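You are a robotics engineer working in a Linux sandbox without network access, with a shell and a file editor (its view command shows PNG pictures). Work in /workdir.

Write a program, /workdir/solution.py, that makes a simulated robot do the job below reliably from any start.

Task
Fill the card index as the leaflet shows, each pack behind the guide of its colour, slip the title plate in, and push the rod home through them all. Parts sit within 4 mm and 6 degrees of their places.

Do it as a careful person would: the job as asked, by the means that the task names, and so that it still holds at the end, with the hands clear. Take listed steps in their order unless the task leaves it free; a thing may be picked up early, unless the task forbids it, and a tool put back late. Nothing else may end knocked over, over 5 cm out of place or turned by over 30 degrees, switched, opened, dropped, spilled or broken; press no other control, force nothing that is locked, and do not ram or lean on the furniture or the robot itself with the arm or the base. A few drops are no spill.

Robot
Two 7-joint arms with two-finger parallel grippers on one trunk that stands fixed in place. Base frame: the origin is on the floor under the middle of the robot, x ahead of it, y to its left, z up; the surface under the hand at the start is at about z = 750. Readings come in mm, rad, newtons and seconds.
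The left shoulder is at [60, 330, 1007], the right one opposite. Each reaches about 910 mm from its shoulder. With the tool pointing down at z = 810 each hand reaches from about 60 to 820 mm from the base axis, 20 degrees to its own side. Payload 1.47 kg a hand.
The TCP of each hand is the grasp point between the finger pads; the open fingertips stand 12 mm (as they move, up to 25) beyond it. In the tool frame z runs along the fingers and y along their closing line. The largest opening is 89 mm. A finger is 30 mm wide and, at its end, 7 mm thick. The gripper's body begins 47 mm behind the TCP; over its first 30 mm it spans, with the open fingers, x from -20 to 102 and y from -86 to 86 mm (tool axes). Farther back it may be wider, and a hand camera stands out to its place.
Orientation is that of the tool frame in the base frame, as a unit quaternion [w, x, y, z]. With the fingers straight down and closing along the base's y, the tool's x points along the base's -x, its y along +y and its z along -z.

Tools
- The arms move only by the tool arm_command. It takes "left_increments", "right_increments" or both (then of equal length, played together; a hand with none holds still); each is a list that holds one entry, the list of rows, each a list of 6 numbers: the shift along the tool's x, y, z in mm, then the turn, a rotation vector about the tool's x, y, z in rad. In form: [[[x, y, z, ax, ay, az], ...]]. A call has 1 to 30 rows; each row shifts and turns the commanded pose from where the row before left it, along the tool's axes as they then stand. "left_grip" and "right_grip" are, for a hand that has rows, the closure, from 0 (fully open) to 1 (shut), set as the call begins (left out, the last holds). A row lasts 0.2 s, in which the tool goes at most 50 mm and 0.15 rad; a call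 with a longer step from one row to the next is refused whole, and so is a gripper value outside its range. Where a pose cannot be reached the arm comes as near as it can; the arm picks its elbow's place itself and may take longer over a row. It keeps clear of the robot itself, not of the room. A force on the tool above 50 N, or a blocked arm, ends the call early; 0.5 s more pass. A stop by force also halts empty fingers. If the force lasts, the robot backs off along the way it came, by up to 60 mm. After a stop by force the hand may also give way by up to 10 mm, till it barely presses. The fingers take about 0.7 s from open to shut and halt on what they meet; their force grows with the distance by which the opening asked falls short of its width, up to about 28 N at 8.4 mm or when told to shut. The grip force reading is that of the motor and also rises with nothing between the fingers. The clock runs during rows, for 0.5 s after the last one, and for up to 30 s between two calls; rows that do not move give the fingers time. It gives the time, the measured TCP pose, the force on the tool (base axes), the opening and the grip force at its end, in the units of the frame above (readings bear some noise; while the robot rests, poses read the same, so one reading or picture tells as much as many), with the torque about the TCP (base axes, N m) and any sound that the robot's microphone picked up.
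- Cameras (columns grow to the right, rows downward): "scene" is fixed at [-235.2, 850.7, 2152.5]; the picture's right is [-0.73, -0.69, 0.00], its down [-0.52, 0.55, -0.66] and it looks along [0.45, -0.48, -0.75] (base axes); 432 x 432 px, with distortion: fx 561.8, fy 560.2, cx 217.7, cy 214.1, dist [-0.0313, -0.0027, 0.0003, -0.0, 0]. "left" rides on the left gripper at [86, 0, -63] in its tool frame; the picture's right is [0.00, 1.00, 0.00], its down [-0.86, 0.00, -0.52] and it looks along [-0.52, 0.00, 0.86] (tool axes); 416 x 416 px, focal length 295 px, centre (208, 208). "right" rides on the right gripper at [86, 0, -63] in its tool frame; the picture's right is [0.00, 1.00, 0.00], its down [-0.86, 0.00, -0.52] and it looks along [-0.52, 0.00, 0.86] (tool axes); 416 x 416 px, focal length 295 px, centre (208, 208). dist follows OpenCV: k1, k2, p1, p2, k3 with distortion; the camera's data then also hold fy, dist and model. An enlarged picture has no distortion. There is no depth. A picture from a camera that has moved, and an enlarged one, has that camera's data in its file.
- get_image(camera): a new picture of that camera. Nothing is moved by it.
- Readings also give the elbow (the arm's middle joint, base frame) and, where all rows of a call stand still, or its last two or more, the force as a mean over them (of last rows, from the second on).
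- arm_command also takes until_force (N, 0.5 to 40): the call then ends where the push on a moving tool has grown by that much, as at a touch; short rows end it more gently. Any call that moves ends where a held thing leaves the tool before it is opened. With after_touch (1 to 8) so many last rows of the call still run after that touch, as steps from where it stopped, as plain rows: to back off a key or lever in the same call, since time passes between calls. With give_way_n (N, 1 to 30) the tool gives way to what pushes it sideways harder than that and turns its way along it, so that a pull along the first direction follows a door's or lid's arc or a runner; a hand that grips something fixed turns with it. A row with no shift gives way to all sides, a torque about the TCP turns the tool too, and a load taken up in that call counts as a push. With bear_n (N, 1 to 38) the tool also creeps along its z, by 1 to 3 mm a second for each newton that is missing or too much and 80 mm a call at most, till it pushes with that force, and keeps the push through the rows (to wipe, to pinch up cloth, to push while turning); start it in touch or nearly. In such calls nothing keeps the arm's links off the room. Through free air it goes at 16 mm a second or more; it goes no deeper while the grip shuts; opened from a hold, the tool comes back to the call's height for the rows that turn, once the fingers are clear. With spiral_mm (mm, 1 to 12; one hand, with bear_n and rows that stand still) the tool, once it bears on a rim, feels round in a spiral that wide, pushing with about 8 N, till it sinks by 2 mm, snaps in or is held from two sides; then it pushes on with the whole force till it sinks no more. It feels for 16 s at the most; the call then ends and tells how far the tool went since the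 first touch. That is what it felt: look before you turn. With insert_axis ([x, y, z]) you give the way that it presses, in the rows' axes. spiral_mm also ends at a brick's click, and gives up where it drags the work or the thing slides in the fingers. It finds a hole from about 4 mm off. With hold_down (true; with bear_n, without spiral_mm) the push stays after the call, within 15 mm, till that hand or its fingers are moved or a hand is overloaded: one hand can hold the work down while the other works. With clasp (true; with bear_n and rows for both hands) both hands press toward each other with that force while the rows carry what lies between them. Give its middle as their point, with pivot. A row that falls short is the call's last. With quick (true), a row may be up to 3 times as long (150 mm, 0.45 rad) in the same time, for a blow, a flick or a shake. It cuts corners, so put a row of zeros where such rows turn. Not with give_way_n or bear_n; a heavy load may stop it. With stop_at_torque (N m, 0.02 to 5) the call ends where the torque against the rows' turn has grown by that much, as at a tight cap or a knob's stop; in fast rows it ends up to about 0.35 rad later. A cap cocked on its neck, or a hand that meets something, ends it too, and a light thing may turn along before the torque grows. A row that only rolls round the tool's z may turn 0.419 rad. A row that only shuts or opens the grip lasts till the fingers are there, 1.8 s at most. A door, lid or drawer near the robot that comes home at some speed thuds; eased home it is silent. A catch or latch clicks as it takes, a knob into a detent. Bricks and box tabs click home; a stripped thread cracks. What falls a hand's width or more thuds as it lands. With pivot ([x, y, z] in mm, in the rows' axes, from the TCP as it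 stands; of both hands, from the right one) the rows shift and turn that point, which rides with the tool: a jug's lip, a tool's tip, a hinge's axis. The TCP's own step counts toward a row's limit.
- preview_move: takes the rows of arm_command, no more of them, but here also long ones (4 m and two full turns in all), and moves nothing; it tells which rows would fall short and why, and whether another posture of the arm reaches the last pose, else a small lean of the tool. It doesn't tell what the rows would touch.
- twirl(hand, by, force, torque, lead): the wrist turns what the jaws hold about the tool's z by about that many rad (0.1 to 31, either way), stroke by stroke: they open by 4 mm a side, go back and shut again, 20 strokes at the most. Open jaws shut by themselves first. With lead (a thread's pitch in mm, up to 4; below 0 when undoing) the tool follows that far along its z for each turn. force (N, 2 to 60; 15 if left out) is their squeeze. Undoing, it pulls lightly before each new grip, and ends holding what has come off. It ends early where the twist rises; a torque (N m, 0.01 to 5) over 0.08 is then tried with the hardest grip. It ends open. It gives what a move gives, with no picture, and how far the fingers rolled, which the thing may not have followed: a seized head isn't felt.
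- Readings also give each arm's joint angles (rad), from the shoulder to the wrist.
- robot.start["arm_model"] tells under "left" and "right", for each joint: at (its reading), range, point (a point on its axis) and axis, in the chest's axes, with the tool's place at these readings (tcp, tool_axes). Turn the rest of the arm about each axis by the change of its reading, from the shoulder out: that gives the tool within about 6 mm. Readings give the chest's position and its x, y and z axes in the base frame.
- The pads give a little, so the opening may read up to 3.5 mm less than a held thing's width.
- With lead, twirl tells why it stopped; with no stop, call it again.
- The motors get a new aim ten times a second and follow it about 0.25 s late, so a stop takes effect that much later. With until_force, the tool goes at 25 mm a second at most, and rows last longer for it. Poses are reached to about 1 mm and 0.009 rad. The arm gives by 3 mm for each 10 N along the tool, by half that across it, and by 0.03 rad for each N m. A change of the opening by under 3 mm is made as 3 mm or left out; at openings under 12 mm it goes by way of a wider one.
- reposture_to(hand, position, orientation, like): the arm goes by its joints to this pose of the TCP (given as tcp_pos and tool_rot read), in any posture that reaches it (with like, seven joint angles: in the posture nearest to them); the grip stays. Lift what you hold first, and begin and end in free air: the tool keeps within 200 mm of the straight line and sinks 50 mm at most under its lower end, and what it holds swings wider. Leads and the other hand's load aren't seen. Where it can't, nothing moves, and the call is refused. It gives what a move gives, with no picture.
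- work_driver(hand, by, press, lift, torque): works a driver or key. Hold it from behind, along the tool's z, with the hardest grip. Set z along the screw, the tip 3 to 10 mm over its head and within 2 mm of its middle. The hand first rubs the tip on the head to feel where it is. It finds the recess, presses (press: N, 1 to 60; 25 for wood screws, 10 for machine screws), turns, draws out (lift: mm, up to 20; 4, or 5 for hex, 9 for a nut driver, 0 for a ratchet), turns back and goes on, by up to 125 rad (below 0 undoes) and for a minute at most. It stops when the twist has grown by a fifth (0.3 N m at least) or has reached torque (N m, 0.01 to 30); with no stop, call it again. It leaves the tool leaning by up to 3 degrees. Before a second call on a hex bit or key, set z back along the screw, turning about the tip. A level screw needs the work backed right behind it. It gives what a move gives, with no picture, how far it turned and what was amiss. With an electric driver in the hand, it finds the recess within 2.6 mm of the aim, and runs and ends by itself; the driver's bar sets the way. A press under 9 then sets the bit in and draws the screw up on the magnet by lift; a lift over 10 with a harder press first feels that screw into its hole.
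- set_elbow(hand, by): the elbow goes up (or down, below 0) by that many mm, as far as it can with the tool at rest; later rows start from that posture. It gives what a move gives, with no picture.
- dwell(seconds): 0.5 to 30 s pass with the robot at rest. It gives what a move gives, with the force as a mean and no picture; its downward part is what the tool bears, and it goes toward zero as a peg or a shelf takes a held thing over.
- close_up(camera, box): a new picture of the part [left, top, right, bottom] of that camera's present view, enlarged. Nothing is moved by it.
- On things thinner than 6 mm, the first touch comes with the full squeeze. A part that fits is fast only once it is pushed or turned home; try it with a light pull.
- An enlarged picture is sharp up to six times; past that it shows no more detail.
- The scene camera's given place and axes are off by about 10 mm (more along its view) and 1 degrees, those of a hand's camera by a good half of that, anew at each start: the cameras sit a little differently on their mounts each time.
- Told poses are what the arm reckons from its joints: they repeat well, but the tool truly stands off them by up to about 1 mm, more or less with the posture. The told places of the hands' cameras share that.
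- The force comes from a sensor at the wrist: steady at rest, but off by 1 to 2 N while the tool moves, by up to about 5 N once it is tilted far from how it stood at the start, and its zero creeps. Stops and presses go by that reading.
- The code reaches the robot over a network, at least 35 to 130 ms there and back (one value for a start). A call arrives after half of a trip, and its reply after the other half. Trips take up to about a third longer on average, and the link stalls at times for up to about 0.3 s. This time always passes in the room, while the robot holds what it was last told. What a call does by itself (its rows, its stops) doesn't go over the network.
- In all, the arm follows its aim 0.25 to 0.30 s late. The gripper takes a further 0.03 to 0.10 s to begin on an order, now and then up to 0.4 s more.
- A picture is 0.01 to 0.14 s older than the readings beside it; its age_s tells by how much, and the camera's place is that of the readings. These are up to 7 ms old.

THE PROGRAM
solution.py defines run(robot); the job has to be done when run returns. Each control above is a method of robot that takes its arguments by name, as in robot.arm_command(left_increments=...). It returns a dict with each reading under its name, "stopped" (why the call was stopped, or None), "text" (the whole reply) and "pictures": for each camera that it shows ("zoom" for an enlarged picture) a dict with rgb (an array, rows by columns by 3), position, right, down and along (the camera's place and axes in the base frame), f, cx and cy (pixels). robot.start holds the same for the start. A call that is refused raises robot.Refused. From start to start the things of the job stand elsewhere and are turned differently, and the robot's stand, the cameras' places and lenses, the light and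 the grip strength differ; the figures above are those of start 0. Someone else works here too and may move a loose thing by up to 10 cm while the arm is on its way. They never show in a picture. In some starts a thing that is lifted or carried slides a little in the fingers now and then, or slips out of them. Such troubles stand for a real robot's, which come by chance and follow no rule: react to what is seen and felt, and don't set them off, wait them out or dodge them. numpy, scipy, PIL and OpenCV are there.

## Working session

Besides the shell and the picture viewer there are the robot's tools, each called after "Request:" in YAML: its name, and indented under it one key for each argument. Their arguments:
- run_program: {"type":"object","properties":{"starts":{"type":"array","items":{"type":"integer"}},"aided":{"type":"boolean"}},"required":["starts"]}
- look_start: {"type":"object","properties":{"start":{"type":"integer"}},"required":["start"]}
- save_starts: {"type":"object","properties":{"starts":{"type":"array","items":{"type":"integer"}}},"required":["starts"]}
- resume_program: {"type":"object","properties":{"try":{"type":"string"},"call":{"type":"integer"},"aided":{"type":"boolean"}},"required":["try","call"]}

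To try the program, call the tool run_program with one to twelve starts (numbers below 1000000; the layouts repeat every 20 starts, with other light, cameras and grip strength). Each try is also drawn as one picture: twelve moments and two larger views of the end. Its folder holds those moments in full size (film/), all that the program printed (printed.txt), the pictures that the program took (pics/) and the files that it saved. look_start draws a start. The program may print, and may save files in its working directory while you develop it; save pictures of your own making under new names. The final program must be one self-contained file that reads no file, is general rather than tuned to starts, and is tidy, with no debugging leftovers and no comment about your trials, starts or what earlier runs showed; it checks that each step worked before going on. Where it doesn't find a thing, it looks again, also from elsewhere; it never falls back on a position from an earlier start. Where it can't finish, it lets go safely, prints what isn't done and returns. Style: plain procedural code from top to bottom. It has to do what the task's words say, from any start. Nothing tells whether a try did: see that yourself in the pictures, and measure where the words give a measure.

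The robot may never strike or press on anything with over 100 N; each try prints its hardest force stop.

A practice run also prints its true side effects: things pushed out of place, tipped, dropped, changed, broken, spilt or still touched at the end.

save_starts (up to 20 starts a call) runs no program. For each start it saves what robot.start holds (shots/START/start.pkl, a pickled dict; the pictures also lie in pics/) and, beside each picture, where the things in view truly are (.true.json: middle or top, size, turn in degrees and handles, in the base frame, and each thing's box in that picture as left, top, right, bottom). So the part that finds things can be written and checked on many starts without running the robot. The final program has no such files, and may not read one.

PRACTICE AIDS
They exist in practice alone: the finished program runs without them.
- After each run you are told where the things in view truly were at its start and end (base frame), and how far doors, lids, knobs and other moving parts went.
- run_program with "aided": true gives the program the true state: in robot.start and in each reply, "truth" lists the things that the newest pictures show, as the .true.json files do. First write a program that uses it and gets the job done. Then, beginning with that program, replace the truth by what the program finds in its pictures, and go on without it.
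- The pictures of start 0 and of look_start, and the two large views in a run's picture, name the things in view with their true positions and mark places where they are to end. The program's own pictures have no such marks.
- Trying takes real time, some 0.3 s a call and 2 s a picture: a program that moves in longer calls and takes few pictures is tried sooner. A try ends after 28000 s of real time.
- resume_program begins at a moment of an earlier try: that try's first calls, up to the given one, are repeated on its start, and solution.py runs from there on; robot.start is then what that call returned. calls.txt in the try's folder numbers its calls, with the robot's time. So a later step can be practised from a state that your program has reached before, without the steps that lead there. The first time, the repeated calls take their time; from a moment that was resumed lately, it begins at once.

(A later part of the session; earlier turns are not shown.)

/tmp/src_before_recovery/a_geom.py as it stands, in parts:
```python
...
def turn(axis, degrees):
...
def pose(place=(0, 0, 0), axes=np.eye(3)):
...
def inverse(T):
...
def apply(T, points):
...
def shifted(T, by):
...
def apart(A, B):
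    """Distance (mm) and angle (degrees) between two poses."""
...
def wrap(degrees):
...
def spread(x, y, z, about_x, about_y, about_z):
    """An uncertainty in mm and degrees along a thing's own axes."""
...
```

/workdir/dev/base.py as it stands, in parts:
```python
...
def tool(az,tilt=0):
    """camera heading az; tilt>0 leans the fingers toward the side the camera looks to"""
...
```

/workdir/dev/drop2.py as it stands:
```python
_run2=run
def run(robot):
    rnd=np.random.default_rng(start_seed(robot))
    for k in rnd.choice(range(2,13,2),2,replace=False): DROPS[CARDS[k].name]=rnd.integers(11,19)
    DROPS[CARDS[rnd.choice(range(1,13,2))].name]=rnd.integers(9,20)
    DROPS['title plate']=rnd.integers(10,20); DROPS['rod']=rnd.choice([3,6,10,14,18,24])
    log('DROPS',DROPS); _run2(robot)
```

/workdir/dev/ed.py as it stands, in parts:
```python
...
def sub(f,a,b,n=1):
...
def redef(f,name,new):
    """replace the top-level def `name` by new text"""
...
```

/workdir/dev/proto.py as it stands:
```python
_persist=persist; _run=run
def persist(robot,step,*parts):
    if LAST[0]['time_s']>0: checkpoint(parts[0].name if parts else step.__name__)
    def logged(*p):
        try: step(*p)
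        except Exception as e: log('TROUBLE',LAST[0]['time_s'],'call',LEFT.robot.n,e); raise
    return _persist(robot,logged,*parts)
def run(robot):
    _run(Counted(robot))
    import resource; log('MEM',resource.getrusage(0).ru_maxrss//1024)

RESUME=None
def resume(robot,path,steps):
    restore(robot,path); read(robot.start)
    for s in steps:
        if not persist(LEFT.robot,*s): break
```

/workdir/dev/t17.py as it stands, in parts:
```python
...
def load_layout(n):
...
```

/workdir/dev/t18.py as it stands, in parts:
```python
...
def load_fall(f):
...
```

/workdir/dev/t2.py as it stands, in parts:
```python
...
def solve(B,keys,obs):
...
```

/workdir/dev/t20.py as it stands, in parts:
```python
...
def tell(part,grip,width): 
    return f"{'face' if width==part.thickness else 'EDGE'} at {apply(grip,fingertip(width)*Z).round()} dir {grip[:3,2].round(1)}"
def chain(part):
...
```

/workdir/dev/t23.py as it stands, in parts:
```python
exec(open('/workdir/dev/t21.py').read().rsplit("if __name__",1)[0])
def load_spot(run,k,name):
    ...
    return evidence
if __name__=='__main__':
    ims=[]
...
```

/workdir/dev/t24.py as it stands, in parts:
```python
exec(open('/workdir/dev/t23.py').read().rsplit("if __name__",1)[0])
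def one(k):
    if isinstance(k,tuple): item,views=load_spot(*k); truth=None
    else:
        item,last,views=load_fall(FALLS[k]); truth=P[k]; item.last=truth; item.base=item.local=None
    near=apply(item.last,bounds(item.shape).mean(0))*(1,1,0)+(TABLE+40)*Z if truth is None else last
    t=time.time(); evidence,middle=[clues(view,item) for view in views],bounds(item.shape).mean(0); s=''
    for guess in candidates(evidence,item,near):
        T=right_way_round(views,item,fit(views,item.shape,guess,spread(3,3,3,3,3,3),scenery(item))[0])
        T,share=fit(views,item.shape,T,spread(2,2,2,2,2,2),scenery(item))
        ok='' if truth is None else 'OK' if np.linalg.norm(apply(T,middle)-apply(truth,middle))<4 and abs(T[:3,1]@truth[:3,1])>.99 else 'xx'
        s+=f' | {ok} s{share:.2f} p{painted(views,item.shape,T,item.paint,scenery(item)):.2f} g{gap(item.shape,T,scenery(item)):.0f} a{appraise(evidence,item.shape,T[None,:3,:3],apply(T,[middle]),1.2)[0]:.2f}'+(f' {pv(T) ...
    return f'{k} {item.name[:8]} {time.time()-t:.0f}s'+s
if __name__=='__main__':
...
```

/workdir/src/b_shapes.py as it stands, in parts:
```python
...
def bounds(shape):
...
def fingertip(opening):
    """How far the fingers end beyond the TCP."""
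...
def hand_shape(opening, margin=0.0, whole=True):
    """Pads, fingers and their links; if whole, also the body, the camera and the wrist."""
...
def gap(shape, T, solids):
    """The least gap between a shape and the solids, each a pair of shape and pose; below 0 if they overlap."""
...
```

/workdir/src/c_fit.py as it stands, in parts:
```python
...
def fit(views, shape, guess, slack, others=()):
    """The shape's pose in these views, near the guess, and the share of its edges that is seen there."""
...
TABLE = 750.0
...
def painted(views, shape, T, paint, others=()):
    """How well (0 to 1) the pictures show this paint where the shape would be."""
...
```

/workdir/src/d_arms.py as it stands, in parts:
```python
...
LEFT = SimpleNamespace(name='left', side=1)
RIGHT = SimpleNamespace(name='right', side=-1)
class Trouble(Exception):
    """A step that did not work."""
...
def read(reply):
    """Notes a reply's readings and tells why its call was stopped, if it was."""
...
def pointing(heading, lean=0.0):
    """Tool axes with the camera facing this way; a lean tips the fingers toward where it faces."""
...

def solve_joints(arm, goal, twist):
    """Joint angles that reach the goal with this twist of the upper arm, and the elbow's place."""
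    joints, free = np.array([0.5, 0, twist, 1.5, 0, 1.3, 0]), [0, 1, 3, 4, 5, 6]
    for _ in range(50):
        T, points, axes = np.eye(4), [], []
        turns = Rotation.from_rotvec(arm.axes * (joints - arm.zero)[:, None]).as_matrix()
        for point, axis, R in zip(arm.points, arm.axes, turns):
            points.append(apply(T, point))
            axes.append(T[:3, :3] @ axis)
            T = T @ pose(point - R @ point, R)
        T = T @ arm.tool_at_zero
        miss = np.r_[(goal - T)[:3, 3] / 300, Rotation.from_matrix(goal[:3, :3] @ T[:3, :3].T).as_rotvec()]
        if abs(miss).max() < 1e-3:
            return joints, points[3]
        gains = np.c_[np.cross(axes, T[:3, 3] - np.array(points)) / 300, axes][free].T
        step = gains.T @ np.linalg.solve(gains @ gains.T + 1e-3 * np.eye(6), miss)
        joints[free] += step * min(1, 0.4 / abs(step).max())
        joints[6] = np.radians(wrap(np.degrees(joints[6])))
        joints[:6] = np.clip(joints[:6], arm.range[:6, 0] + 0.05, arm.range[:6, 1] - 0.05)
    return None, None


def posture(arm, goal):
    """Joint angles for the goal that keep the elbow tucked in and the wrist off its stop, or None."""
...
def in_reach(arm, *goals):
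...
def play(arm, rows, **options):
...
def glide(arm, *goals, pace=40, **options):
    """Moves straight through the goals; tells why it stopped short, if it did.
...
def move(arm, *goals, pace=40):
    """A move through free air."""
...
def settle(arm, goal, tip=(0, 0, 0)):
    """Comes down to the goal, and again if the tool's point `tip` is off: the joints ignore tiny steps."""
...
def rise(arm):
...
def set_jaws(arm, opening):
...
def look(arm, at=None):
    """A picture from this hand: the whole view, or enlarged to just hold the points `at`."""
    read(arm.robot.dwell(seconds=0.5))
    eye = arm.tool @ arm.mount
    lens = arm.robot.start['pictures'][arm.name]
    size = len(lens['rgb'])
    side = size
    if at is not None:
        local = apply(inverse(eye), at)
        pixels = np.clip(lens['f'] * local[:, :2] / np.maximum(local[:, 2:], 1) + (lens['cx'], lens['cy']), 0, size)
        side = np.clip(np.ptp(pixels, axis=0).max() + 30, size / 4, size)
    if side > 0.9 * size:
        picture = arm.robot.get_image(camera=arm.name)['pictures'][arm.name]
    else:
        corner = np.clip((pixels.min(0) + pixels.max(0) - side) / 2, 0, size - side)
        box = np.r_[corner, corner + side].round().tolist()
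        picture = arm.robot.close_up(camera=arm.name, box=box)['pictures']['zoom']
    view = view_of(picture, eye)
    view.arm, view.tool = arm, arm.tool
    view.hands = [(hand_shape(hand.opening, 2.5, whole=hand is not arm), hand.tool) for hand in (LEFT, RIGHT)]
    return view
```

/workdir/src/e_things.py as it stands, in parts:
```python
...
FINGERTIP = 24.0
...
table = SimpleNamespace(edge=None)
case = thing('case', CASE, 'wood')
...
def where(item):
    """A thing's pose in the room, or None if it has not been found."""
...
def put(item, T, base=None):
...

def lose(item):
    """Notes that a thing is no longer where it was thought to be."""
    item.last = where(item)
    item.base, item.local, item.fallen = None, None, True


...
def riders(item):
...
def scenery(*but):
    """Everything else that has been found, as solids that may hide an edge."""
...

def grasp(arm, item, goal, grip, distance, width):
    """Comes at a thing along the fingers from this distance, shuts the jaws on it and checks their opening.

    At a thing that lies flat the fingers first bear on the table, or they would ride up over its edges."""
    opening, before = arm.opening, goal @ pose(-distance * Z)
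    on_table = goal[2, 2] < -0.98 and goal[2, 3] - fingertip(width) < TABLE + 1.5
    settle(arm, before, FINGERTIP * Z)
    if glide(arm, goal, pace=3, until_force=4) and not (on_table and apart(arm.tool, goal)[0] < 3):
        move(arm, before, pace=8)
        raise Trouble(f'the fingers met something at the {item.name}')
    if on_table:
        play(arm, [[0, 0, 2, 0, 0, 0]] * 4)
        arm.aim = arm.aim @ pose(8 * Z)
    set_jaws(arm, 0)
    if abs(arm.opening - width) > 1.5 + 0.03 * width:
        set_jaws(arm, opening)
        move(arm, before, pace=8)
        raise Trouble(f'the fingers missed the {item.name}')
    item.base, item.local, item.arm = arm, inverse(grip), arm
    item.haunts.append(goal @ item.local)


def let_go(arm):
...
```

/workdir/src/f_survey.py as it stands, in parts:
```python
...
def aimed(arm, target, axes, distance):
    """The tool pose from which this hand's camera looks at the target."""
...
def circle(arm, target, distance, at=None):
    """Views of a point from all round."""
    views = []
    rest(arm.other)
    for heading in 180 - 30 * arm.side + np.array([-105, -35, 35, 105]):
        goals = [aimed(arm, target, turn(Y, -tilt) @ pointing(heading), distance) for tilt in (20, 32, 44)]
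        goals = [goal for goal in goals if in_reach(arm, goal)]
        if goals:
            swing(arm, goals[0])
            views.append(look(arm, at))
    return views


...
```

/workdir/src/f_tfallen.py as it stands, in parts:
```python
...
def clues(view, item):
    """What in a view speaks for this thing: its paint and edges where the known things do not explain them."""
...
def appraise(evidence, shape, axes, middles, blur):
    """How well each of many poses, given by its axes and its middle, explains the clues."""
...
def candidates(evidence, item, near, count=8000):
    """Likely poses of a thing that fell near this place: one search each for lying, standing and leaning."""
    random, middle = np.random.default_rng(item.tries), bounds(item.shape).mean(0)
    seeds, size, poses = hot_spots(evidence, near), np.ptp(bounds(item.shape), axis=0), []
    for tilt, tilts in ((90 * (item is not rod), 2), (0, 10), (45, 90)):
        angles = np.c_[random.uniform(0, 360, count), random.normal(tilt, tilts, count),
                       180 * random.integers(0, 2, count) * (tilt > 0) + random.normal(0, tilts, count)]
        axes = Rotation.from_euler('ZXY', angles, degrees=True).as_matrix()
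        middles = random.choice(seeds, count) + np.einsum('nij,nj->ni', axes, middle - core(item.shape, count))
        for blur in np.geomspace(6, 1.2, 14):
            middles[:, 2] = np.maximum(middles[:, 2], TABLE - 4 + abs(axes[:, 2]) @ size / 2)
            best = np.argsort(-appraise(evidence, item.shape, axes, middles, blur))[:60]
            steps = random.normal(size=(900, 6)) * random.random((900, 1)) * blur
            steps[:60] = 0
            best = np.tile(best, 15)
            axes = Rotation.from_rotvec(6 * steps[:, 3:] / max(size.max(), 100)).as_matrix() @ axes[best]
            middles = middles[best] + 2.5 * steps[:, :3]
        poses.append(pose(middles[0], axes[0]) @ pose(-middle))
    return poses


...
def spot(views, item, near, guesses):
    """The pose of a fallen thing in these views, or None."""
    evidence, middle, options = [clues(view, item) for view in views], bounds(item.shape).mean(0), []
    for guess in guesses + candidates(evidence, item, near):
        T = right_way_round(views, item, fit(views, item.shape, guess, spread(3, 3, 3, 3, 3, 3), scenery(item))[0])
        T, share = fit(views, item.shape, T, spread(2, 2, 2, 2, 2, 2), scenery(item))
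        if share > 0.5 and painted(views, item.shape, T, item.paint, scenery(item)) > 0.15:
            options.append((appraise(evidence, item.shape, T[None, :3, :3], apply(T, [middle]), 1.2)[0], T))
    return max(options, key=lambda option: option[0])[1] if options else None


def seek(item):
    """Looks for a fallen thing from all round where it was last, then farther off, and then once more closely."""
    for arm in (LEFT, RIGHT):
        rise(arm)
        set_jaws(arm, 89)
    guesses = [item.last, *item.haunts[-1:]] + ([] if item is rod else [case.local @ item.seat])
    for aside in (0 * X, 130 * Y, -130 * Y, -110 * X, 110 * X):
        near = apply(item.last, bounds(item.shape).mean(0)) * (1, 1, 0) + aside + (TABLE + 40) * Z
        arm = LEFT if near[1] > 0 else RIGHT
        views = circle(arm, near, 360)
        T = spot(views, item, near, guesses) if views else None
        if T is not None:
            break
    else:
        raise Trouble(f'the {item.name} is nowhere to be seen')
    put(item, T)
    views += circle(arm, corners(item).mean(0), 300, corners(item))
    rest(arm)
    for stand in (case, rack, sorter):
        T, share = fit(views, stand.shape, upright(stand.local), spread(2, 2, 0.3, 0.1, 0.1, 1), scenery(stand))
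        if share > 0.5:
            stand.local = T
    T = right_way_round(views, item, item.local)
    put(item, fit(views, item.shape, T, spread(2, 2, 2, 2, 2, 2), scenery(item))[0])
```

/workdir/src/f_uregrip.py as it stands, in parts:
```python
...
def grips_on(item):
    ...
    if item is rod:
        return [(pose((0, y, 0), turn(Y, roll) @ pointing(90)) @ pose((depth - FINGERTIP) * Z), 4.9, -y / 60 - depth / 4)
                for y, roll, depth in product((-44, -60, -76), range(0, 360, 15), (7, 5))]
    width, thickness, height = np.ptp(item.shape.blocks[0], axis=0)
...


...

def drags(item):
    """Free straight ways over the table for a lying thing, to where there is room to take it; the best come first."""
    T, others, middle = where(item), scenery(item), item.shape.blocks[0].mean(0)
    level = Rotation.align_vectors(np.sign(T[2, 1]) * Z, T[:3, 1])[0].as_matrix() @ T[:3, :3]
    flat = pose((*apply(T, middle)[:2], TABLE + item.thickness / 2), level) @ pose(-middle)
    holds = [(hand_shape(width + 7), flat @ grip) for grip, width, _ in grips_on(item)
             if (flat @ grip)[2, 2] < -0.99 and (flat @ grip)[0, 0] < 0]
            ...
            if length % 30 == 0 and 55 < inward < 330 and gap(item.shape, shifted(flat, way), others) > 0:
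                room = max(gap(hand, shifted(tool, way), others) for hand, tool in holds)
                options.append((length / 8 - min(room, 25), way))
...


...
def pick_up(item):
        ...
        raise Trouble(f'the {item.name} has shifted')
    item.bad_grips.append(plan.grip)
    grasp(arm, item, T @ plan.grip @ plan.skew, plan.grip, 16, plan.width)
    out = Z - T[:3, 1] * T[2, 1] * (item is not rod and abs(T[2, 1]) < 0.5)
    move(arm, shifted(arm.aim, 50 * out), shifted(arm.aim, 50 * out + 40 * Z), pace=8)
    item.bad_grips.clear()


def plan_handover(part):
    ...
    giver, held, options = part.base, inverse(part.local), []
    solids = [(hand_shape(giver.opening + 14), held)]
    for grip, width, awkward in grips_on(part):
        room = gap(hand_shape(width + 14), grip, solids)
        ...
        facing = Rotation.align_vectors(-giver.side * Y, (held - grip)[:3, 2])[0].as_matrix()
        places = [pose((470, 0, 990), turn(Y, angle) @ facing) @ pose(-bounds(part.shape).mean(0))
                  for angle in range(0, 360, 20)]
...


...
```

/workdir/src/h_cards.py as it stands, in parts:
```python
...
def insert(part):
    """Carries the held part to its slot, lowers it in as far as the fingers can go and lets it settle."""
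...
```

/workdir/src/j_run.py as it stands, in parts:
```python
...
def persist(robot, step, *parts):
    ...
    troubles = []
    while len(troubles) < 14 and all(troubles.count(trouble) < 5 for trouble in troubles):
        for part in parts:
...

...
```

```bash
cd /workdir && python3 - <<'E'
import re
s=open('dev/t24.py').read()
s=s.replace("if truth is None else last","if truth is None else (apply(last,bounds(item.shape).mean(0)) if np.ndim(last)==2 else last)")
open('dev/t24.py','w').write(s)
E
export OMP_NUM_THREADS=1 OPENBLAS_NUM_THREADS=1; time python3 dev/t24.py 2>&1 | cut -c1-190
```

```text
('035_start223', 4, 'title plate') title pl 4s |  s.84 p.14 g2 a.27 [ 403. -118.  749.  -88.    1.  -21.] |  s.55 p.12 g4 a.20 [ 404. -118.  749.  -39.    1.  -21.] |  s.55 p.12 g4 a.19 [ 40
('035_start220', 8, 'rod') rod 5s |  s.70 p.32 g1 a1.00 [ 571. -191.  779.   -4.   18.  -26.] |  s.70 p.33 g1 a1.01 [ 571. -191.  779.   -4.   27.  -27.] |  s.70 p.33 g1 a1.01 [ 571. -191.  
('035_start219', 13, 'rod') rod 5s |  s.80 p.33 g123 a.68 [ 95. -308.  755.   -1.    3.   54.] |  s.80 p.33 g123 a.69 [ 95. -308.  755.   -1.    9.   54.] |  s.76 p.35 g143 a.61 [ 955. -311.
0 green pa 4s | xx s.47 p.41 g-16 a.18 | OK s.76 p.55 g-0 a.41 | OK s.76 p.55 g-1 a.41
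1 green gu 4s | OK s.63 p.82 g-3 a.56 | OK s.63 p.82 g-3 a.56 | OK s.63 p.82 g-3 a.56
2 blue gui 4s | xx s.62 p.77 g-0 a.32 | xx s.62 p.77 g-0 a.32 | xx s.62 p.77 g-0 a.32
3 grey pac 4s | xx s.44 p.48 g-2 a.13 | OK s.74 p.64 g-1 a.23 | xx s.43 p.51 g1 a.17
4 back sto 4s | OK s.86 p.87 g24 a.38 | OK s.86 p.87 g24 a.38 | xx s.57 p.86 g14 a.37
5 orange p 4s | OK s.87 p.78 g12 a.58 | OK s.87 p.78 g12 a.58 | OK s.87 p.78 g12 a.58
6 green gu 4s | OK s.72 p.76 g-1 a.68 | OK s.72 p.76 g-1 a.68 | OK s.72 p.76 g-1 a.68
7 pink pac 4s | OK s.79 p.51 g0 a.68 | OK s.79 p.51 g0 a.68 | OK s.79 p.51 g0 a.68
8 yellow g 4s | OK s.70 p.76 g-1 a.32 | OK s.70 p.76 g-1 a.32 | OK s.70 p.76 g-1 a.32
9 orange g 4s | OK s.80 p.79 g-1 a.83 | OK s.80 p.79 g-1 a.83 | OK s.80 p.79 g-1 a.83
10 blue pac 4s | xx s.54 p.74 g-7 a.38 | OK s.81 p.77 g-0 a.43 | OK s.81 p.77 g-0 a.43
11 yellow g 4s | OK s.69 p.63 g-1 a.73 | OK s.69 p.63 g-1 a.73 | OK s.69 p.63 g-1 a.73
12 grey pac 4s | xx s.82 p.07 g-1 a.20 | OK s.65 p.50 g0 a.27 | OK s.65 p.50 g0 a.27
13 orange p 4s | OK s.82 p.85 g0 a.64 | OK s.82 p.85 g0 a.64 | OK s.82 p.85 g0 a.64
14 green pa 4s | OK s.46 p.46 g-6 a.21 | xx s.54 p.47 g-1 a.20 | xx s.40 p.44 g-5 a.19
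15 green gu 4s | OK s.66 p.66 g-2 a.37 | OK s.67 p.66 g-2 a.37 | OK s.66 p.66 g-2 a.37
16 back sto 4s | OK s.79 p.79 g10 a.32 | OK s.79 p.79 g10 a.32 | OK s.79 p.79 g10 a.32
17 orange p 4s | OK s.92 p.50 g-1 a.42 | OK s.92 p.50 g-1 a.42 | OK s.92 p.50 g-1 a.42
18 orange g 4s | OK s.83 p.78 g-1 a.65 | OK s.83 p.78 g-1 a.65 | OK s.83 p.78 g-1 a.65
19 green pa 4s | OK s.81 p.77 g-1 a.52 | OK s.81 p.77 g-1 a.52 | OK s.81 p.77 g-1 a.52
20 back sto 4s | OK s.81 p.75 g116 a.48 | OK s.81 p.75 g116 a.48 | OK s.81 p.75 g116 a.48
21 green gu 4s | xx s.42 p.70 g-13 a.12 | OK s.69 p.71 g-1 a.27 | OK s.54 p.73 g-1 a.21
22 pink pac 3s | xx s.50 p.47 g-10 a.18 | OK s.82 p.71 g-1 a.42 | OK s.82 p.71 g-1 a.42
23 yellow p 4s | OK s.77 p.58 g-0 a.42 | OK s.77 p.58 g-0 a.42 | OK s.77 p.58 g-0 a.42
24 orange g 5s | OK s.74 p.72 g-1 a.62 | OK s.74 p.72 g-1 a.62 | OK s.74 p.72 g-1 a.62
25 green pa 4s | OK s.77 p.69 g9 a.93 | OK s.77 p.69 g9 a.93 | OK s.77 p.69 g9 a.93
26 blue pac 4s | OK s.84 p.70 g17 a.72 | OK s.84 p.70 g17 a.72 | OK s.84 p.70 g17 a.72
27 yellow p 4s | OK s.76 p.61 g0 a.45 | OK s.76 p.61 g0 a.45 | OK s.76 p.61 g0 a.45
28 back sto 4s | OK s.74 p.85 g63 a.35 | OK s.74 p.85 g63 a.35 | OK s.73 p.85 g63 a.35
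29 green gu 4s | xx s.47 p.67 g-2 a.19 | OK s.69 p.70 g-2 a.28 | OK s.69 p.70 g-2 a.28
30 blue pac 4s | OK s.83 p.81 g53 a.53 | OK s.83 p.81 g53 a.53 | OK s.83 p.81 g53 a.53
31 grey pac 4s | xx s.35 p.47 g105 a.17 | OK s.63 p.78 g63 a.26 | OK s.63 p.78 g63 a.26
32 grey gui 4s | xx s.46 p.75 g-0 a.17 | OK s.67 p.69 g-2 a.20 | OK s.67 p.70 g-2 a.20
real	1m25.730s
user	2m47.384s
sys	0m0.366s
```

```bash
cd /workdir && cat > dev/t25.py <<'E'
exec(open('/workdir/dev/t23.py').read().rsplit("if __name__",1)[0])
def one(k):
    item,last,views=load_fall(FALLS[k]); put(item,P[k])
    ghost=SimpleNamespace(**vars(item)); ghost.last=P[k]; ghost.base=ghost.local=None
    near=apply(last,bounds(item.shape).mean(0)) if np.ndim(last)==2 else last
    evidence,middle=[clues(view,ghost) for view in views],bounds(item.shape).mean(0); s=''
    for guess in candidates(evidence,ghost,near):
        T=fit(views,item.shape,guess,spread(3,3,3,3,3,3),scenery())[0]
        T,share=fit(views,item.shape,T,spread(2,2,2,2,2,2),scenery())
        s+=f' | s{share:.2f} p{painted(views,item.shape,T,item.paint,scenery()):.2f} g{gap(item.shape,T,scenery()):.0f} a{appraise(evidence,item.shape,T[None,:3,:3],apply(T,[middle]),1.2)[0]:.2f}'
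    return f'{k} {item.name[:8]}'+s
if __name__=='__main__':
    from multiprocessing import Pool
    for s in Pool(2).imap(one,range(len(FALLS))): print(s.replace('0.','.'),flush=True)
E
export OMP_NUM_THREADS=1 OPENBLAS_NUM_THREADS=1; time python3 dev/t25.py 2>&1 | cut -c1-120
```

```text
0 green pa | s.73 p.00 g-7 a.00 | s.77 p.00 g-12 a.02 | s.41 p.00 g83 a.00
1 green gu | s.78 p.01 g57 a.02 | s.56 p.01 g73 a.02 | s.67 p.01 g60 a.02
2 blue gui | s.33 p.46 g97 a.09 | s.35 p.28 g74 a.07 | s.34 p.35 g70 a.10
3 grey pac | s.51 p.42 g85 a.13 | s.51 p.43 g85 a.13 | s.49 p.43 g85 a.13
4 back sto | s.87 p.49 g16 a.03 | s.95 p.00 g10 a.03 | s.49 p.34 g-24 a.00
5 orange p | s.46 p.52 g-10 a.07 | s.78 p.38 g-11 a.06 | s.73 p.00 g-13 a.04
/workdir/src/f_tfallen.py:37: RuntimeWarning: divide by zero encountered in divide
  column, row = (np.clip(view.f * u / z + c + 0.5, 0, len(depth) - 1).astype(int) for u, c in zip((x, y), view.centre))
6 green gu | s.61 p.02 g117 a.02 | s.42 p.26 g-13 a.00 | s.59 p.01 g122 a.02
7 pink pac | s.00 p.00 g112 a410.64 | s.00 p.00 g106 a777.56 | s.00 p.00 g121 a3533.70
8 yellow g | s.34 p.66 g-13 a.02 | s.54 p.05 g12 a.21 | s.56 p.05 g12 a.13
9 orange g | s.68 p.00 g-4 a.04 | s.38 p.56 g-6 a.05 | s.63 p.00 g-4 a.05
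10 blue pac | s.48 p.44 g88 a.11 | s.48 p.44 g88 a.11 | s.47 p.47 g88 a.11
11 yellow g | s.51 p.08 g-5 a.22 | s.62 p.09 g-1 a.25 | s.67 p.09 g-1 a.30
12 grey pac | s.82 p.07 g-1 a.23 | s.55 p.07 g-1 a.20 | s.82 p.07 g-1 a.24
13 orange p | s.43 p.09 g86 a.01 | s.66 p.00 g-12 a.04 | s.47 p.44 g-12 a.04
/workdir/src/f_tfallen.py:37: RuntimeWarning: divide by zero encountered in divide
  column, row = (np.clip(view.f * u / z + c + 0.5, 0, len(depth) - 1).astype(int) for u, c in zip((x, y), view.centre))
14 green pa | s.56 p.01 g23 a.01 | s.72 p.73 g-15 a.05 | s.56 p.02 g35 a.00
15 green gu | s.00 p.00 g137 a199.43 | s.00 p.00 g145 a746.52 | s.24 p.00 g147 a.32
16 back sto | s.34 p.60 g39 a.10 | s.37 p.55 g37 a.06 | s.57 p.68 g40 a.09
17 orange p | s.42 p.24 g132 a.00 | s.73 p.43 g-11 a.06 | s.42 p.51 g-9 a.07
18 orange g | s.59 p.44 g-1 a.27 | s.64 p.44 g-1 a.27 | s.59 p.44 g-1 a.27
19 green pa | s.59 p.34 g72 a.05 | s.62 p.22 g72 a.04 | s.70 p.21 g71 a.03
20 back sto | s.59 p.46 g189 a.09 | s.47 p.30 g186 a.09 | s.62 p.30 g159 a.08
21 green gu | s.79 p.00 g-2 a.02 | s.48 p.44 g83 a.01 | s.74 p.00 g-5 a.00
22 pink pac | s.75 p.00 g-15 a.01 | s.82 p.00 g-12 a.02 | s.78 p.00 g-16 a.01
23 yellow p | s.42 p.08 g-16 a.01 | s.77 p.00 g-12 a.03 | s.77 p.00 g-12 a.03
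24 orange g | s.58 p.31 g104 a.02 | s.43 p.47 g-4 a.06 | s.70 p.22 g-3 a.05
25 green pa | s.00 p.00 g78 a789.08 | s.00 p.00 g88 a1259.25 | s.00 p.00 g89 a284.63
26 blue pac | s.86 p.07 g87 a.03 | s.24 p.63 g-3 a.01 | s.00 p.00 g130 a445.94
27 yellow p | s.47 p.12 g-14 a.21 | s.26 p.12 g-19 a.18 | s.47 p.12 g-14 a.22
28 back sto | s.88 p.34 g26 a.08 | s.89 p.33 g33 a.08 | s.89 p.37 g38 a.08
29 green gu | s.61 p.00 g-6 a.00 | s.68 p.00 g-2 a.02 | s.74 p.00 g-11 a.00
30 blue pac | s.41 p.19 g105 a.04 | s.38 p.27 g124 a.07 | s.36 p.28 g108 a.05
31 grey pac | s.44 p.46 g108 a.19 | s.45 p.46 g109 a.18 | s.36 p.47 g105 a.17
32 grey gui | s.43 p.42 g122 a.16 | s.40 p.51 g123 a.17 | s.40 p.51 g123 a.17
real	1m6.416s
user	2m2.217s
sys	0m4.439s
```

```bash
cd /workdir && cat dev/t17.py | head -60; head -c 1500 dev/t18.py | head -3; head -5 dev/lib.py | cut -c1-200
```

```text
exec(open('/workdir/dev/lib.py').read())
sys.path.insert(0,'/workdir/dev'); from dist import truths
EDGE=dict(zip(range(20),[380,380,330,280,280,280,230,380,230,230,380,380,430,430,330,330,330,430,330,330]))
def load_layout(n):
    R=SimpleNamespace(start=pickle.load(open(f'/workdir/shots/{n}/start.pkl','rb'))); connect(R)
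    TR=[t for k in (n,n+1000,n+1020) for t in truths(k)]
    named=lambda s:sorted([truth_pose(t) for t in TR if t['name']==s],key=lambda T:T[1,3])
    case.local=named('index case')[0]; stop.local=named('back stop')[0]; cradle.local=named('brass rod')[0]@pose((0,7,-20))
    rack.local=named('index pack')[0]@pose((0,90,-8)); sorter.local=named('title plate')[0]@pose((0,-96,-8)); table.edge=EDGE[n]
if __name__=='__main__':
  for n in range(20):
    load_layout(n); s=f'{n:2d} cal '
    target=(case.local@pose((0,107,40)))[:3,3]
    for arm in (RIGHT,LEFT):
        for heading in 180-30*arm.side+np.array([-105,-35,35,105]):
            s+=str(next((k for k,t in enumerate((20,32,44)) if in_reach(arm,aimed(arm,target,turn(Y,-t)@pointing(heading),310))),'-'))
        s+=' '
    try:
        goal=work_place(); s+=' goal %.0f %4.0f %4.0f'%(goal[0,3]-table.edge,goal[1,3],yaw_of(goal))
        arm,grip,angle=case_grip(goal); s+=f' {arm.name[0]} {angle:4.0f} swing {in_reach(arm,shifted(case.local@grip,200*Z))*1}'
    except Trouble as e: s+=str(e)
    case.local=goal
    T=where(stop); k=next((k for k,g in enumerate(stop.grips) if in_reach(LEFT,shifted(T@g,(10,0,50)))),None); s+=f' stop {k}'
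    bad=[]
    for part in CARDS:
        arm=LEFT if where(part)[1,3]>case.local[1,3] else RIGHT
        g=part.grips[k or 0] if part is stop else part.grips[0]; part.tries=0
        if not in_reach(arm,shifted(where(part)@g,(10,0,50)),drawn_in(arm,shifted(where(part)@g,(0,0,140)))): bad.append(part.name+' fetch')
        if not in_reach(arm,case.local@part.seat@g,shifted(case.local@part.seat@g,120*Z)): bad.append(part.name+' seat')
        if not in_reach(arm.other,watch_pose(arm.other,part)): bad.append(part.name[:8]+' watch')
    T=where(rod); t=next((t for t in (0,10,20,30) if in_reach(RIGHT,shifted(T@ROD_GRIP@pose(axes=turn(Y,-t)@pointing(90))@pose((7-FINGERTIP)*Z),25*X))),None)
    g=ROD_GRIP@pose(axes=turn(Y,-t)@pointing(90))@pose((7-FINGERTIP)*Z)
    s+=f' rod {t} {in_reach(RIGHT,shifted(T@g,190*Z))*1}{in_reach(RIGHT,rod_at(-25)@g,rod_at(128)@g)*1}'
    print(s,bad)
exec(open('/workdir/dev/lib.py').read())
FALLS=sorted(glob.glob('/workdir/runs/028_*/fall*.pkl'))
def load_fall(f):
import glob, pickle, json, time, sys
from PIL import Image
for _f in sorted(glob.glob('/workdir/src/*.py')):
    exec(compile(open(_f).read(),_f,'exec'))
exec(open('/workdir/dev/draw.py').read())
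```

```bash
cd /workdir && python3 - <<'E'
import sys; sys.path.insert(0,'dev')
from ed import *
redef('src/d_arms.py','solve_joints','''
def linkage(arm, joints):
    """The tool's pose at these joint angles, and a point and the axis of each joint."""
    T, points, axes = np.eye(4), [], []
    turns = Rotation.from_rotvec(arm.axes * (joints - arm.zero)[:, None]).as_matrix()
    for point, axis, R in zip(arm.points, arm.axes, turns):
        points.append(apply(T, point))
        axes.append(T[:3, :3] @ axis)
        T = T @ pose(point - R @ point, R)
    return T @ arm.tool_at_zero, np.array(points), np.array(axes)


def solve_joints(arm, goal, twist):
    """Joint angles that reach the goal with this twist of the upper arm, and the elbow's place."""
    joints, free = np.array([0.5, 0, twist, 1.5, 0, 1.3, 0]), [0, 1, 3, 4, 5, 6]
    for _ in range(50):
        T, points, axes = linkage(arm, joints)
        miss = np.r_[(goal - T)[:3, 3] / 300, Rotation.from_matrix(goal[:3, :3] @ T[:3, :3].T).as_rotvec()]
        if abs(miss).max() < 1e-3:
            return joints, points[3]
        gains = np.c_[np.cross(axes, T[:3, 3] - points) / 300, axes][free].T
        step = gains.T @ np.linalg.solve(gains @ gains.T + 1e-3 * np.eye(6), miss)
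        joints[free] += step * min(1, 0.4 / abs(step).max())
        joints[6] = np.radians(wrap(np.degrees(joints[6])))
        joints[:6] = np.clip(joints[:6], arm.range[:6, 0] + 0.05, arm.range[:6, 1] - 0.05)
    return None, None
''')
redef('src/d_arms.py','swing','''
def reposture(arm, goal, joints):
    """Goes by the joints to the goal, in a posture like the one given; tells whether there was a way."""
    quaternion = Rotation.from_matrix(goal[:3, :3]).as_quat(scalar_first=True)
    try:
        stopped = read(arm.robot.reposture_to(hand=arm.name, position=goal[:3, 3].tolist(),
                                              orientation=quaternion.tolist(), like=joints.tolist()))
    except arm.robot.Refused:
        return False
    arm.aim = arm.tool
    if stopped:
        raise Trouble(f'the {arm.name} arm was stopped ({stopped})')
    return True


def swing(arm, goal):
    """A wide move to a place high over the table: in stages if the hand holds something or there is no direct way."""
    rise(arm)
    joints = posture(arm, goal)
    if joints is None:
        raise Trouble(f'out of the {arm.name} arm\\'s reach')
    if riders(arm) or not reposture(arm, goal, joints):
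        lowest = min(arm.tool[2, 3], goal[2, 3])
        for stage in np.linspace(arm.joints, joints, int(abs(joints - arm.joints).max()) + 2)[1:-1]:
            T = linkage(arm, stage)[0]
            reposture(arm, shifted(T, max(lowest - T[2, 3], 0) * Z), stage)
        if not reposture(arm, goal, joints):
            raise Trouble(f'the {arm.name} arm finds no way')
''')
redef('src/e_things.py','grasp','''
def grasp(arm, item, goal, grip, distance, width):
    """Comes at a thing along the fingers from this distance, shuts the jaws on it and checks their opening.

    At a thing that lies flat the fingers bear on the table and shut gently, or they would ride up over its edges."""
    opening, before = arm.opening, goal @ pose(-distance * Z)
    on_table = goal[2, 2] < -0.98 and goal[2, 3] - fingertip(width) < TABLE + 1.5
    settle(arm, before, FINGERTIP * Z)
    if glide(arm, goal, pace=3, until_force=4) and not (on_table and apart(arm.tool, goal)[0] < 3):
        move(arm, before, pace=8)
        raise Trouble(f'the fingers met something at the {item.name}')
    if on_table:
        play(arm, [[0, 0, 2, 0, 0, 0]] * 3)
        arm.aim = arm.aim @ pose(6 * Z)
    set_jaws(arm, width - 6 if on_table else 0)
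    if abs(arm.opening - width) > 1.5 + 0.03 * width:
        set_jaws(arm, opening)
        move(arm, before, pace=8)
        raise Trouble(f'the fingers missed the {item.name}')
    item.base, item.local, item.arm = arm, inverse(grip), arm
    item.haunts.append(goal @ item.local)
''')
sub('src/f_tfallen.py',"middles[:, 2] = np.maximum(middles[:, 2], TABLE - 4 + abs(axes[:, 2]) @ size / 2)",
 "middles[:, 2] = np.clip(middles[:, 2], TABLE - 4 + abs(axes[:, 2]) @ size / 2, TABLE + 130)")
sub('src/f_tfallen.py','''        if share > 0.5 and painted(views, item.shape, T, item.paint, scenery(item)) > 0.15:
            options.append((appraise(evidence, item.shape, T[None, :3, :3], apply(T, [middle]), 1.2)[0], T))
''','''        merit = appraise(evidence, item.shape, T[None, :3, :3], apply(T, [middle]), 1.2)[0]
        if share > 0.5 and merit > 0.13 and painted(views, item.shape, T, item.paint, scenery(item)) > 0.1:
            options.append((merit, T))
''')
E
cat > dev/t26.py <<'E'
exec(open('/workdir/dev/t17.py').read().split("if __name__")[0])
for n in range(20):
    load_layout(n); target=(case.local@pose((0,107,40)))[:3,3]; s=f'{n:2d} {target.round()}'
    for arm in (RIGHT,LEFT):
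        for heading in 180-30*arm.side+np.array([-105,-35,35,105]):
            g=next((g for g in [aimed(arm,target,turn(Y,-t)@pointing(heading),310) for t in (20,32,44)] if in_reach(arm,g)),None)
            s+=' -' if g is None else ' (%.0f %.0f %.0f)'%(g[0,3],g[1,3]*arm.side,g[2,3])
        s+=' |'
    print(s)
E
python3 dev/t26.py
```

```text
 0 [607.  66. 790.] (556 5 987) (607 -60 1005) (567 -133 991) (489 -119 962) | (489 14 962) (567 -1 991) (607 73 1005) (556 138 987) |
 1 [646. -39. 790.] (595 111 987) (646 45 1005) (606 -28 991) (527 -14 962) | (527 -91 962) (606 -106 991) (646 -32 1005) (595 33 987) |
 2 [565.  65. 790.] (514 7 987) (566 -58 1005) (526 -132 991) (447 -117 962) | (447 12 962) (526 -3 991) (566 71 1005) (514 136 987) |
 3 [469.  -2. 790.] (418 74 987) (469 9 1005) (429 -65 991) (351 -50 962) | (351 -55 962) (429 -70 991) (469 4 1005) (418 69 987) |
 4 [419.  19. 790.] (368 52 987) (419 -13 1005) (379 -87 991) (301 -72 962) | (301 -33 962) (379 -48 991) (419 26 1005) (368 91 987) |
 5 [566.  58. 790.] (515 13 987) (566 -52 1005) (526 -125 991) (448 -111 962) | (448 6 962) (526 -9 991) (566 65 1005) (515 130 987) |
 6 [439. -36. 790.] (387 107 987) (439 42 1005) (399 -32 991) (320 -17 962) | (320 -88 962) (399 -103 991) (439 -29 1005) (387 36 987) |
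 7 [622. 118. 790.] (571 -46 987) (622 -112 1005) (582 -185 991) (504 -171 962) | (504 66 962) (582 51 991) (622 125 1005) (571 190 987) |
 8 [496.  46. 790.] (444 26 987) (496 -39 1005) (456 -113 991) (377 -98 962) | (377 -7 962) (456 -22 991) (496 52 1005) (444 117 987) |
 9 [505. 113. 790.] (454 -42 987) (505 -107 1005) (465 -180 991) (386 -166 962) | (386 61 962) (465 46 991) (505 120 1005) (454 185 987) |
10 [597. -15. 790.] (546 87 987) (597 22 1005) (557 -52 991) (479 -37 962) | (479 -68 962) (557 -82 991) (597 -9 1005) (546 57 987) |
11 [674. -24. 790.] (623 95 987) (674 30 1005) (634 -44 991) (555 -29 962) | (555 -76 962) (634 -91 991) (674 -17 1005) (623 48 987) |
12 [637.  -3. 790.] (586 75 987) (637 9 1005) (597 -64 991) (519 -49 962) | (519 -55 962) (597 -70 991) (637 4 1005) (586 69 987) |
13 [703.  69. 790.] (652 3 987) (704 -62 1005) (623 -136 978) (585 -121 962) | (585 16 962) (664 2 991) (704 75 1005) (652 140 987) |
14 [563.  34. 790.] (512 38 987) (563 -27 1005) (523 -101 991) (444 -86 962) | (444 -19 962) (523 -33 991) (563 40 1005) (512 106 987) |
15 [586.  77. 790.] (535 -5 987) (587 -70 1005) (547 -144 991) (468 -129 962) | (468 24 962) (547 9 991) (587 83 1005) (535 148 987) |
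16 [522.  65. 790.] (471 7 987) (522 -59 1005) (482 -132 991) (404 -117 962) | (404 13 962) (482 -2 991) (522 71 1005) (471 137 987) |
17 [696.  99. 790.] (645 -27 987) (651 -93 1001) (615 -166 978) (578 -152 962) | (578 47 962) (656 32 991) (696 106 1005) (645 171 987) |
18 [573. 142. 790.] (522 -71 987) (573 -136 1005) (533 -209 991) (455 -195 962) | (455 90 962) (533 75 991) (573 149 1005) (522 214 987) |
19 [517. -52. 790.] (466 124 987) (517 59 1005) (477 -15 991) (398 -0 962) | (398 -105 962) (477 -120 991) (517 -46 1005) (466 19 987) |
```

```bash
cd /workdir && python3 - <<'E'
import sys; sys.path.insert(0,'dev')
from ed import *
sub('src/f_survey.py','''    """Views of a point from all round."""
    views = []
''','''    """Views of a place from all round, keeping off the robot's trunk and the sides of the room."""
    views, target = [], np.r_[np.clip(target[:2], (400, -330), (750, 330)), TABLE + 40]
''')
sub('src/f_tfallen.py','''        near = apply(item.last, bounds(item.shape).mean(0)) * (1, 1, 0) + aside + (TABLE + 40) * Z
''','''        near = apply(item.last, bounds(item.shape).mean(0)) + aside
''')
sub('src/f_uregrip.py','''def drags(item):
    """Free straight ways over the table for a lying thing, to where there is room to take it; the best come first."""
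    T, others, middle = where(item), scenery(item), item.shape.blocks[0].mean(0)
    level = Rotation.align_vectors(np.sign(T[2, 1]) * Z, T[:3, 1])[0].as_matrix() @ T[:3, :3]
    flat = pose((*apply(T, middle)[:2], TABLE + item.thickness / 2), level) @ pose(-middle)
''','''def laid_flat(part, T):
    """The nearest pose in which the part lies flat on the table."""
    middle = part.shape.blocks[0].mean(0)
    level = Rotation.align_vectors(np.sign(T[2, 1]) * Z, T[:3, 1])[0].as_matrix() @ T[:3, :3]
    return pose((*apply(T, middle)[:2], TABLE + part.thickness / 2), level) @ pose(-middle)


def drags(item):
    """Free straight ways over the table for a lying thing, to where there is room to take it; the best come first."""
    T, others, middle = where(item), scenery(item), item.shape.blocks[0].mean(0)
    flat = laid_flat(item, T)
''')
sub('src/f_uregrip.py','''    lose(item)
    glide(arm, shifted(start, -5 * Z), pace=3, until_force=2)
''','''    lose(item)
    item.bad_grips.clear()
    glide(arm, shifted(start, -5 * Z), pace=3, until_force=2)
''')
sub('src/f_uregrip.py','''    item.bad_grips.append(plan.grip)
    grasp(arm, item, T @ plan.grip @ plan.skew, plan.grip, 16, plan.width)
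    out = Z - T[:3, 1] * T[2, 1] * (item is not rod and abs(T[2, 1]) < 0.5)
    move(arm, shifted(arm.aim, 50 * out), shifted(arm.aim, 50 * out + 40 * Z), pace=8)
    item.bad_grips.clear()
''','''    if item is not rod and max(apart(T, laid_flat(item, T))) < 2.5:
        T = laid_flat(item, T)
    item.bad_grips.append(plan.grip)
    grasp(arm, item, T @ plan.grip @ plan.skew, plan.grip, 16, plan.width)
    out = Z - T[:3, 1] * T[2, 1] * (item is not rod and abs(T[2, 1]) < 0.5)
    glide(arm, shifted(arm.aim, 25 * out), pace=4)
    set_jaws(arm, 0)
    if not holds(arm, plan.width):
        set_jaws(arm, plan.opening)
        lose(item)
        raise Trouble(f'the {item.name} did not come up')
    move(arm, shifted(arm.aim, 25 * out), shifted(arm.aim, 25 * out + 40 * Z), pace=8)
    item.bad_grips.clear()
''')
sub('src/e_things.py','''def grasp(arm''','''def holds(arm, width):
    return abs(arm.opening - width) < 1.5 + 0.03 * width


def grasp(arm''')
sub('src/e_things.py',"    if abs(arm.opening - width) > 1.5 + 0.03 * width:\n","    if not holds(arm, width):\n")
sub('src/f_uregrip.py',"holds = [(hand_shape","hands = [(hand_shape")
sub('src/f_uregrip.py',"for hand, tool in holds)","for hand, tool in hands)")
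sub('src/f_uregrip.py',"range(0, 360, 15), (7, 5))]","range(0, 360, 15), (7, 5, 3))]")
sub('src/f_uregrip.py',"places = [pose((470, 0, 990), turn(Y, angle) @ facing) @ pose(-bounds(part.shape).mean(0))",
 "places = [pose(meeting, turn(Y, angle) @ facing) @ pose(-bounds(part.shape).mean(0))")
sub('src/f_uregrip.py',"    solids = [(hand_shape(giver.opening + 14), held)]\n","    solids, meeting = [(hand_shape(giver.opening + 14), held)], (max(470, table.edge + 110), 0, 990)\n")
sub('src/j_run.py',"len(troubles) < 14 and all(troubles.count(trouble) < 5","len(troubles) < 24 and all(troubles.count(trouble) < 8")
E
grep -n "def aloft" -A4 src/f_uregrip.py; cat dev/t21.py | tail -8; export OMP_NUM_THREADS=1 OPENBLAS_NUM_THREADS=1; time python3 dev/t21.py 2>&1 | cut -c1-170 | grep -E "FAIL|NOTHING|LOOP|Error|rod" 
```

```text
42:def aloft(arm, tool):
43-    """The tool, turned as it is, high up and drawn in toward the robot."""
44-    return pose((*(tool[:2, 3] + (400, 100 * arm.side)) / 2, 1050), tool[:3, :3])
45-
46-
    part=setup2(k); T=where(part); c=apply(inverse(case.local)@T,bounds(part.shape).mean(0)).round()
    s=chain(part)
    if s.startswith('NONE') and 'plan_drag' in globals():
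        t=time.time(); d=plan_drag(part); s+=f' drag {time.time()-t:.1f}s '+(f'{d[0].name} {(d[2]-d[1])[:2,3].round()} lean {d[1][:3,2].round(1)}' if d else 'NO WAY')
    return f'{k} {part.name} {c} n_z {T[2,1]:.1f} | {s}'
if __name__=='__main__':
    from multiprocessing import Pool
    for s in Pool(2).imap(one,[int(a) for a in sys.argv[1:]] or range(N)): print(s,flush=True)
12 grey pack [ 0. 36. 46.] n_z 0.1 | NOTHING 38.1s
67 title plate [-0. -2. 69.] n_z 0.0 | NOTHING 47.1s
AttributeError: 'types.SimpleNamespace' object has no attribute 'thickness'
AttributeError: 'types.SimpleNamespace' object has no attribute 'thickness'
real	2m15.262s
user	4m25.110s
sys	0m0.451s
```

```bash
cd /workdir && sed -i "s/'face' if width==part.thickness else/'face' if width==getattr(part,'thickness',4.9) else/" dev/t20.py && dev/mk.sh dev/trace.py dev/proto.py dev/drop.py dev/rec.py dev/drop2.py
```

```text
1854 solution.py
```

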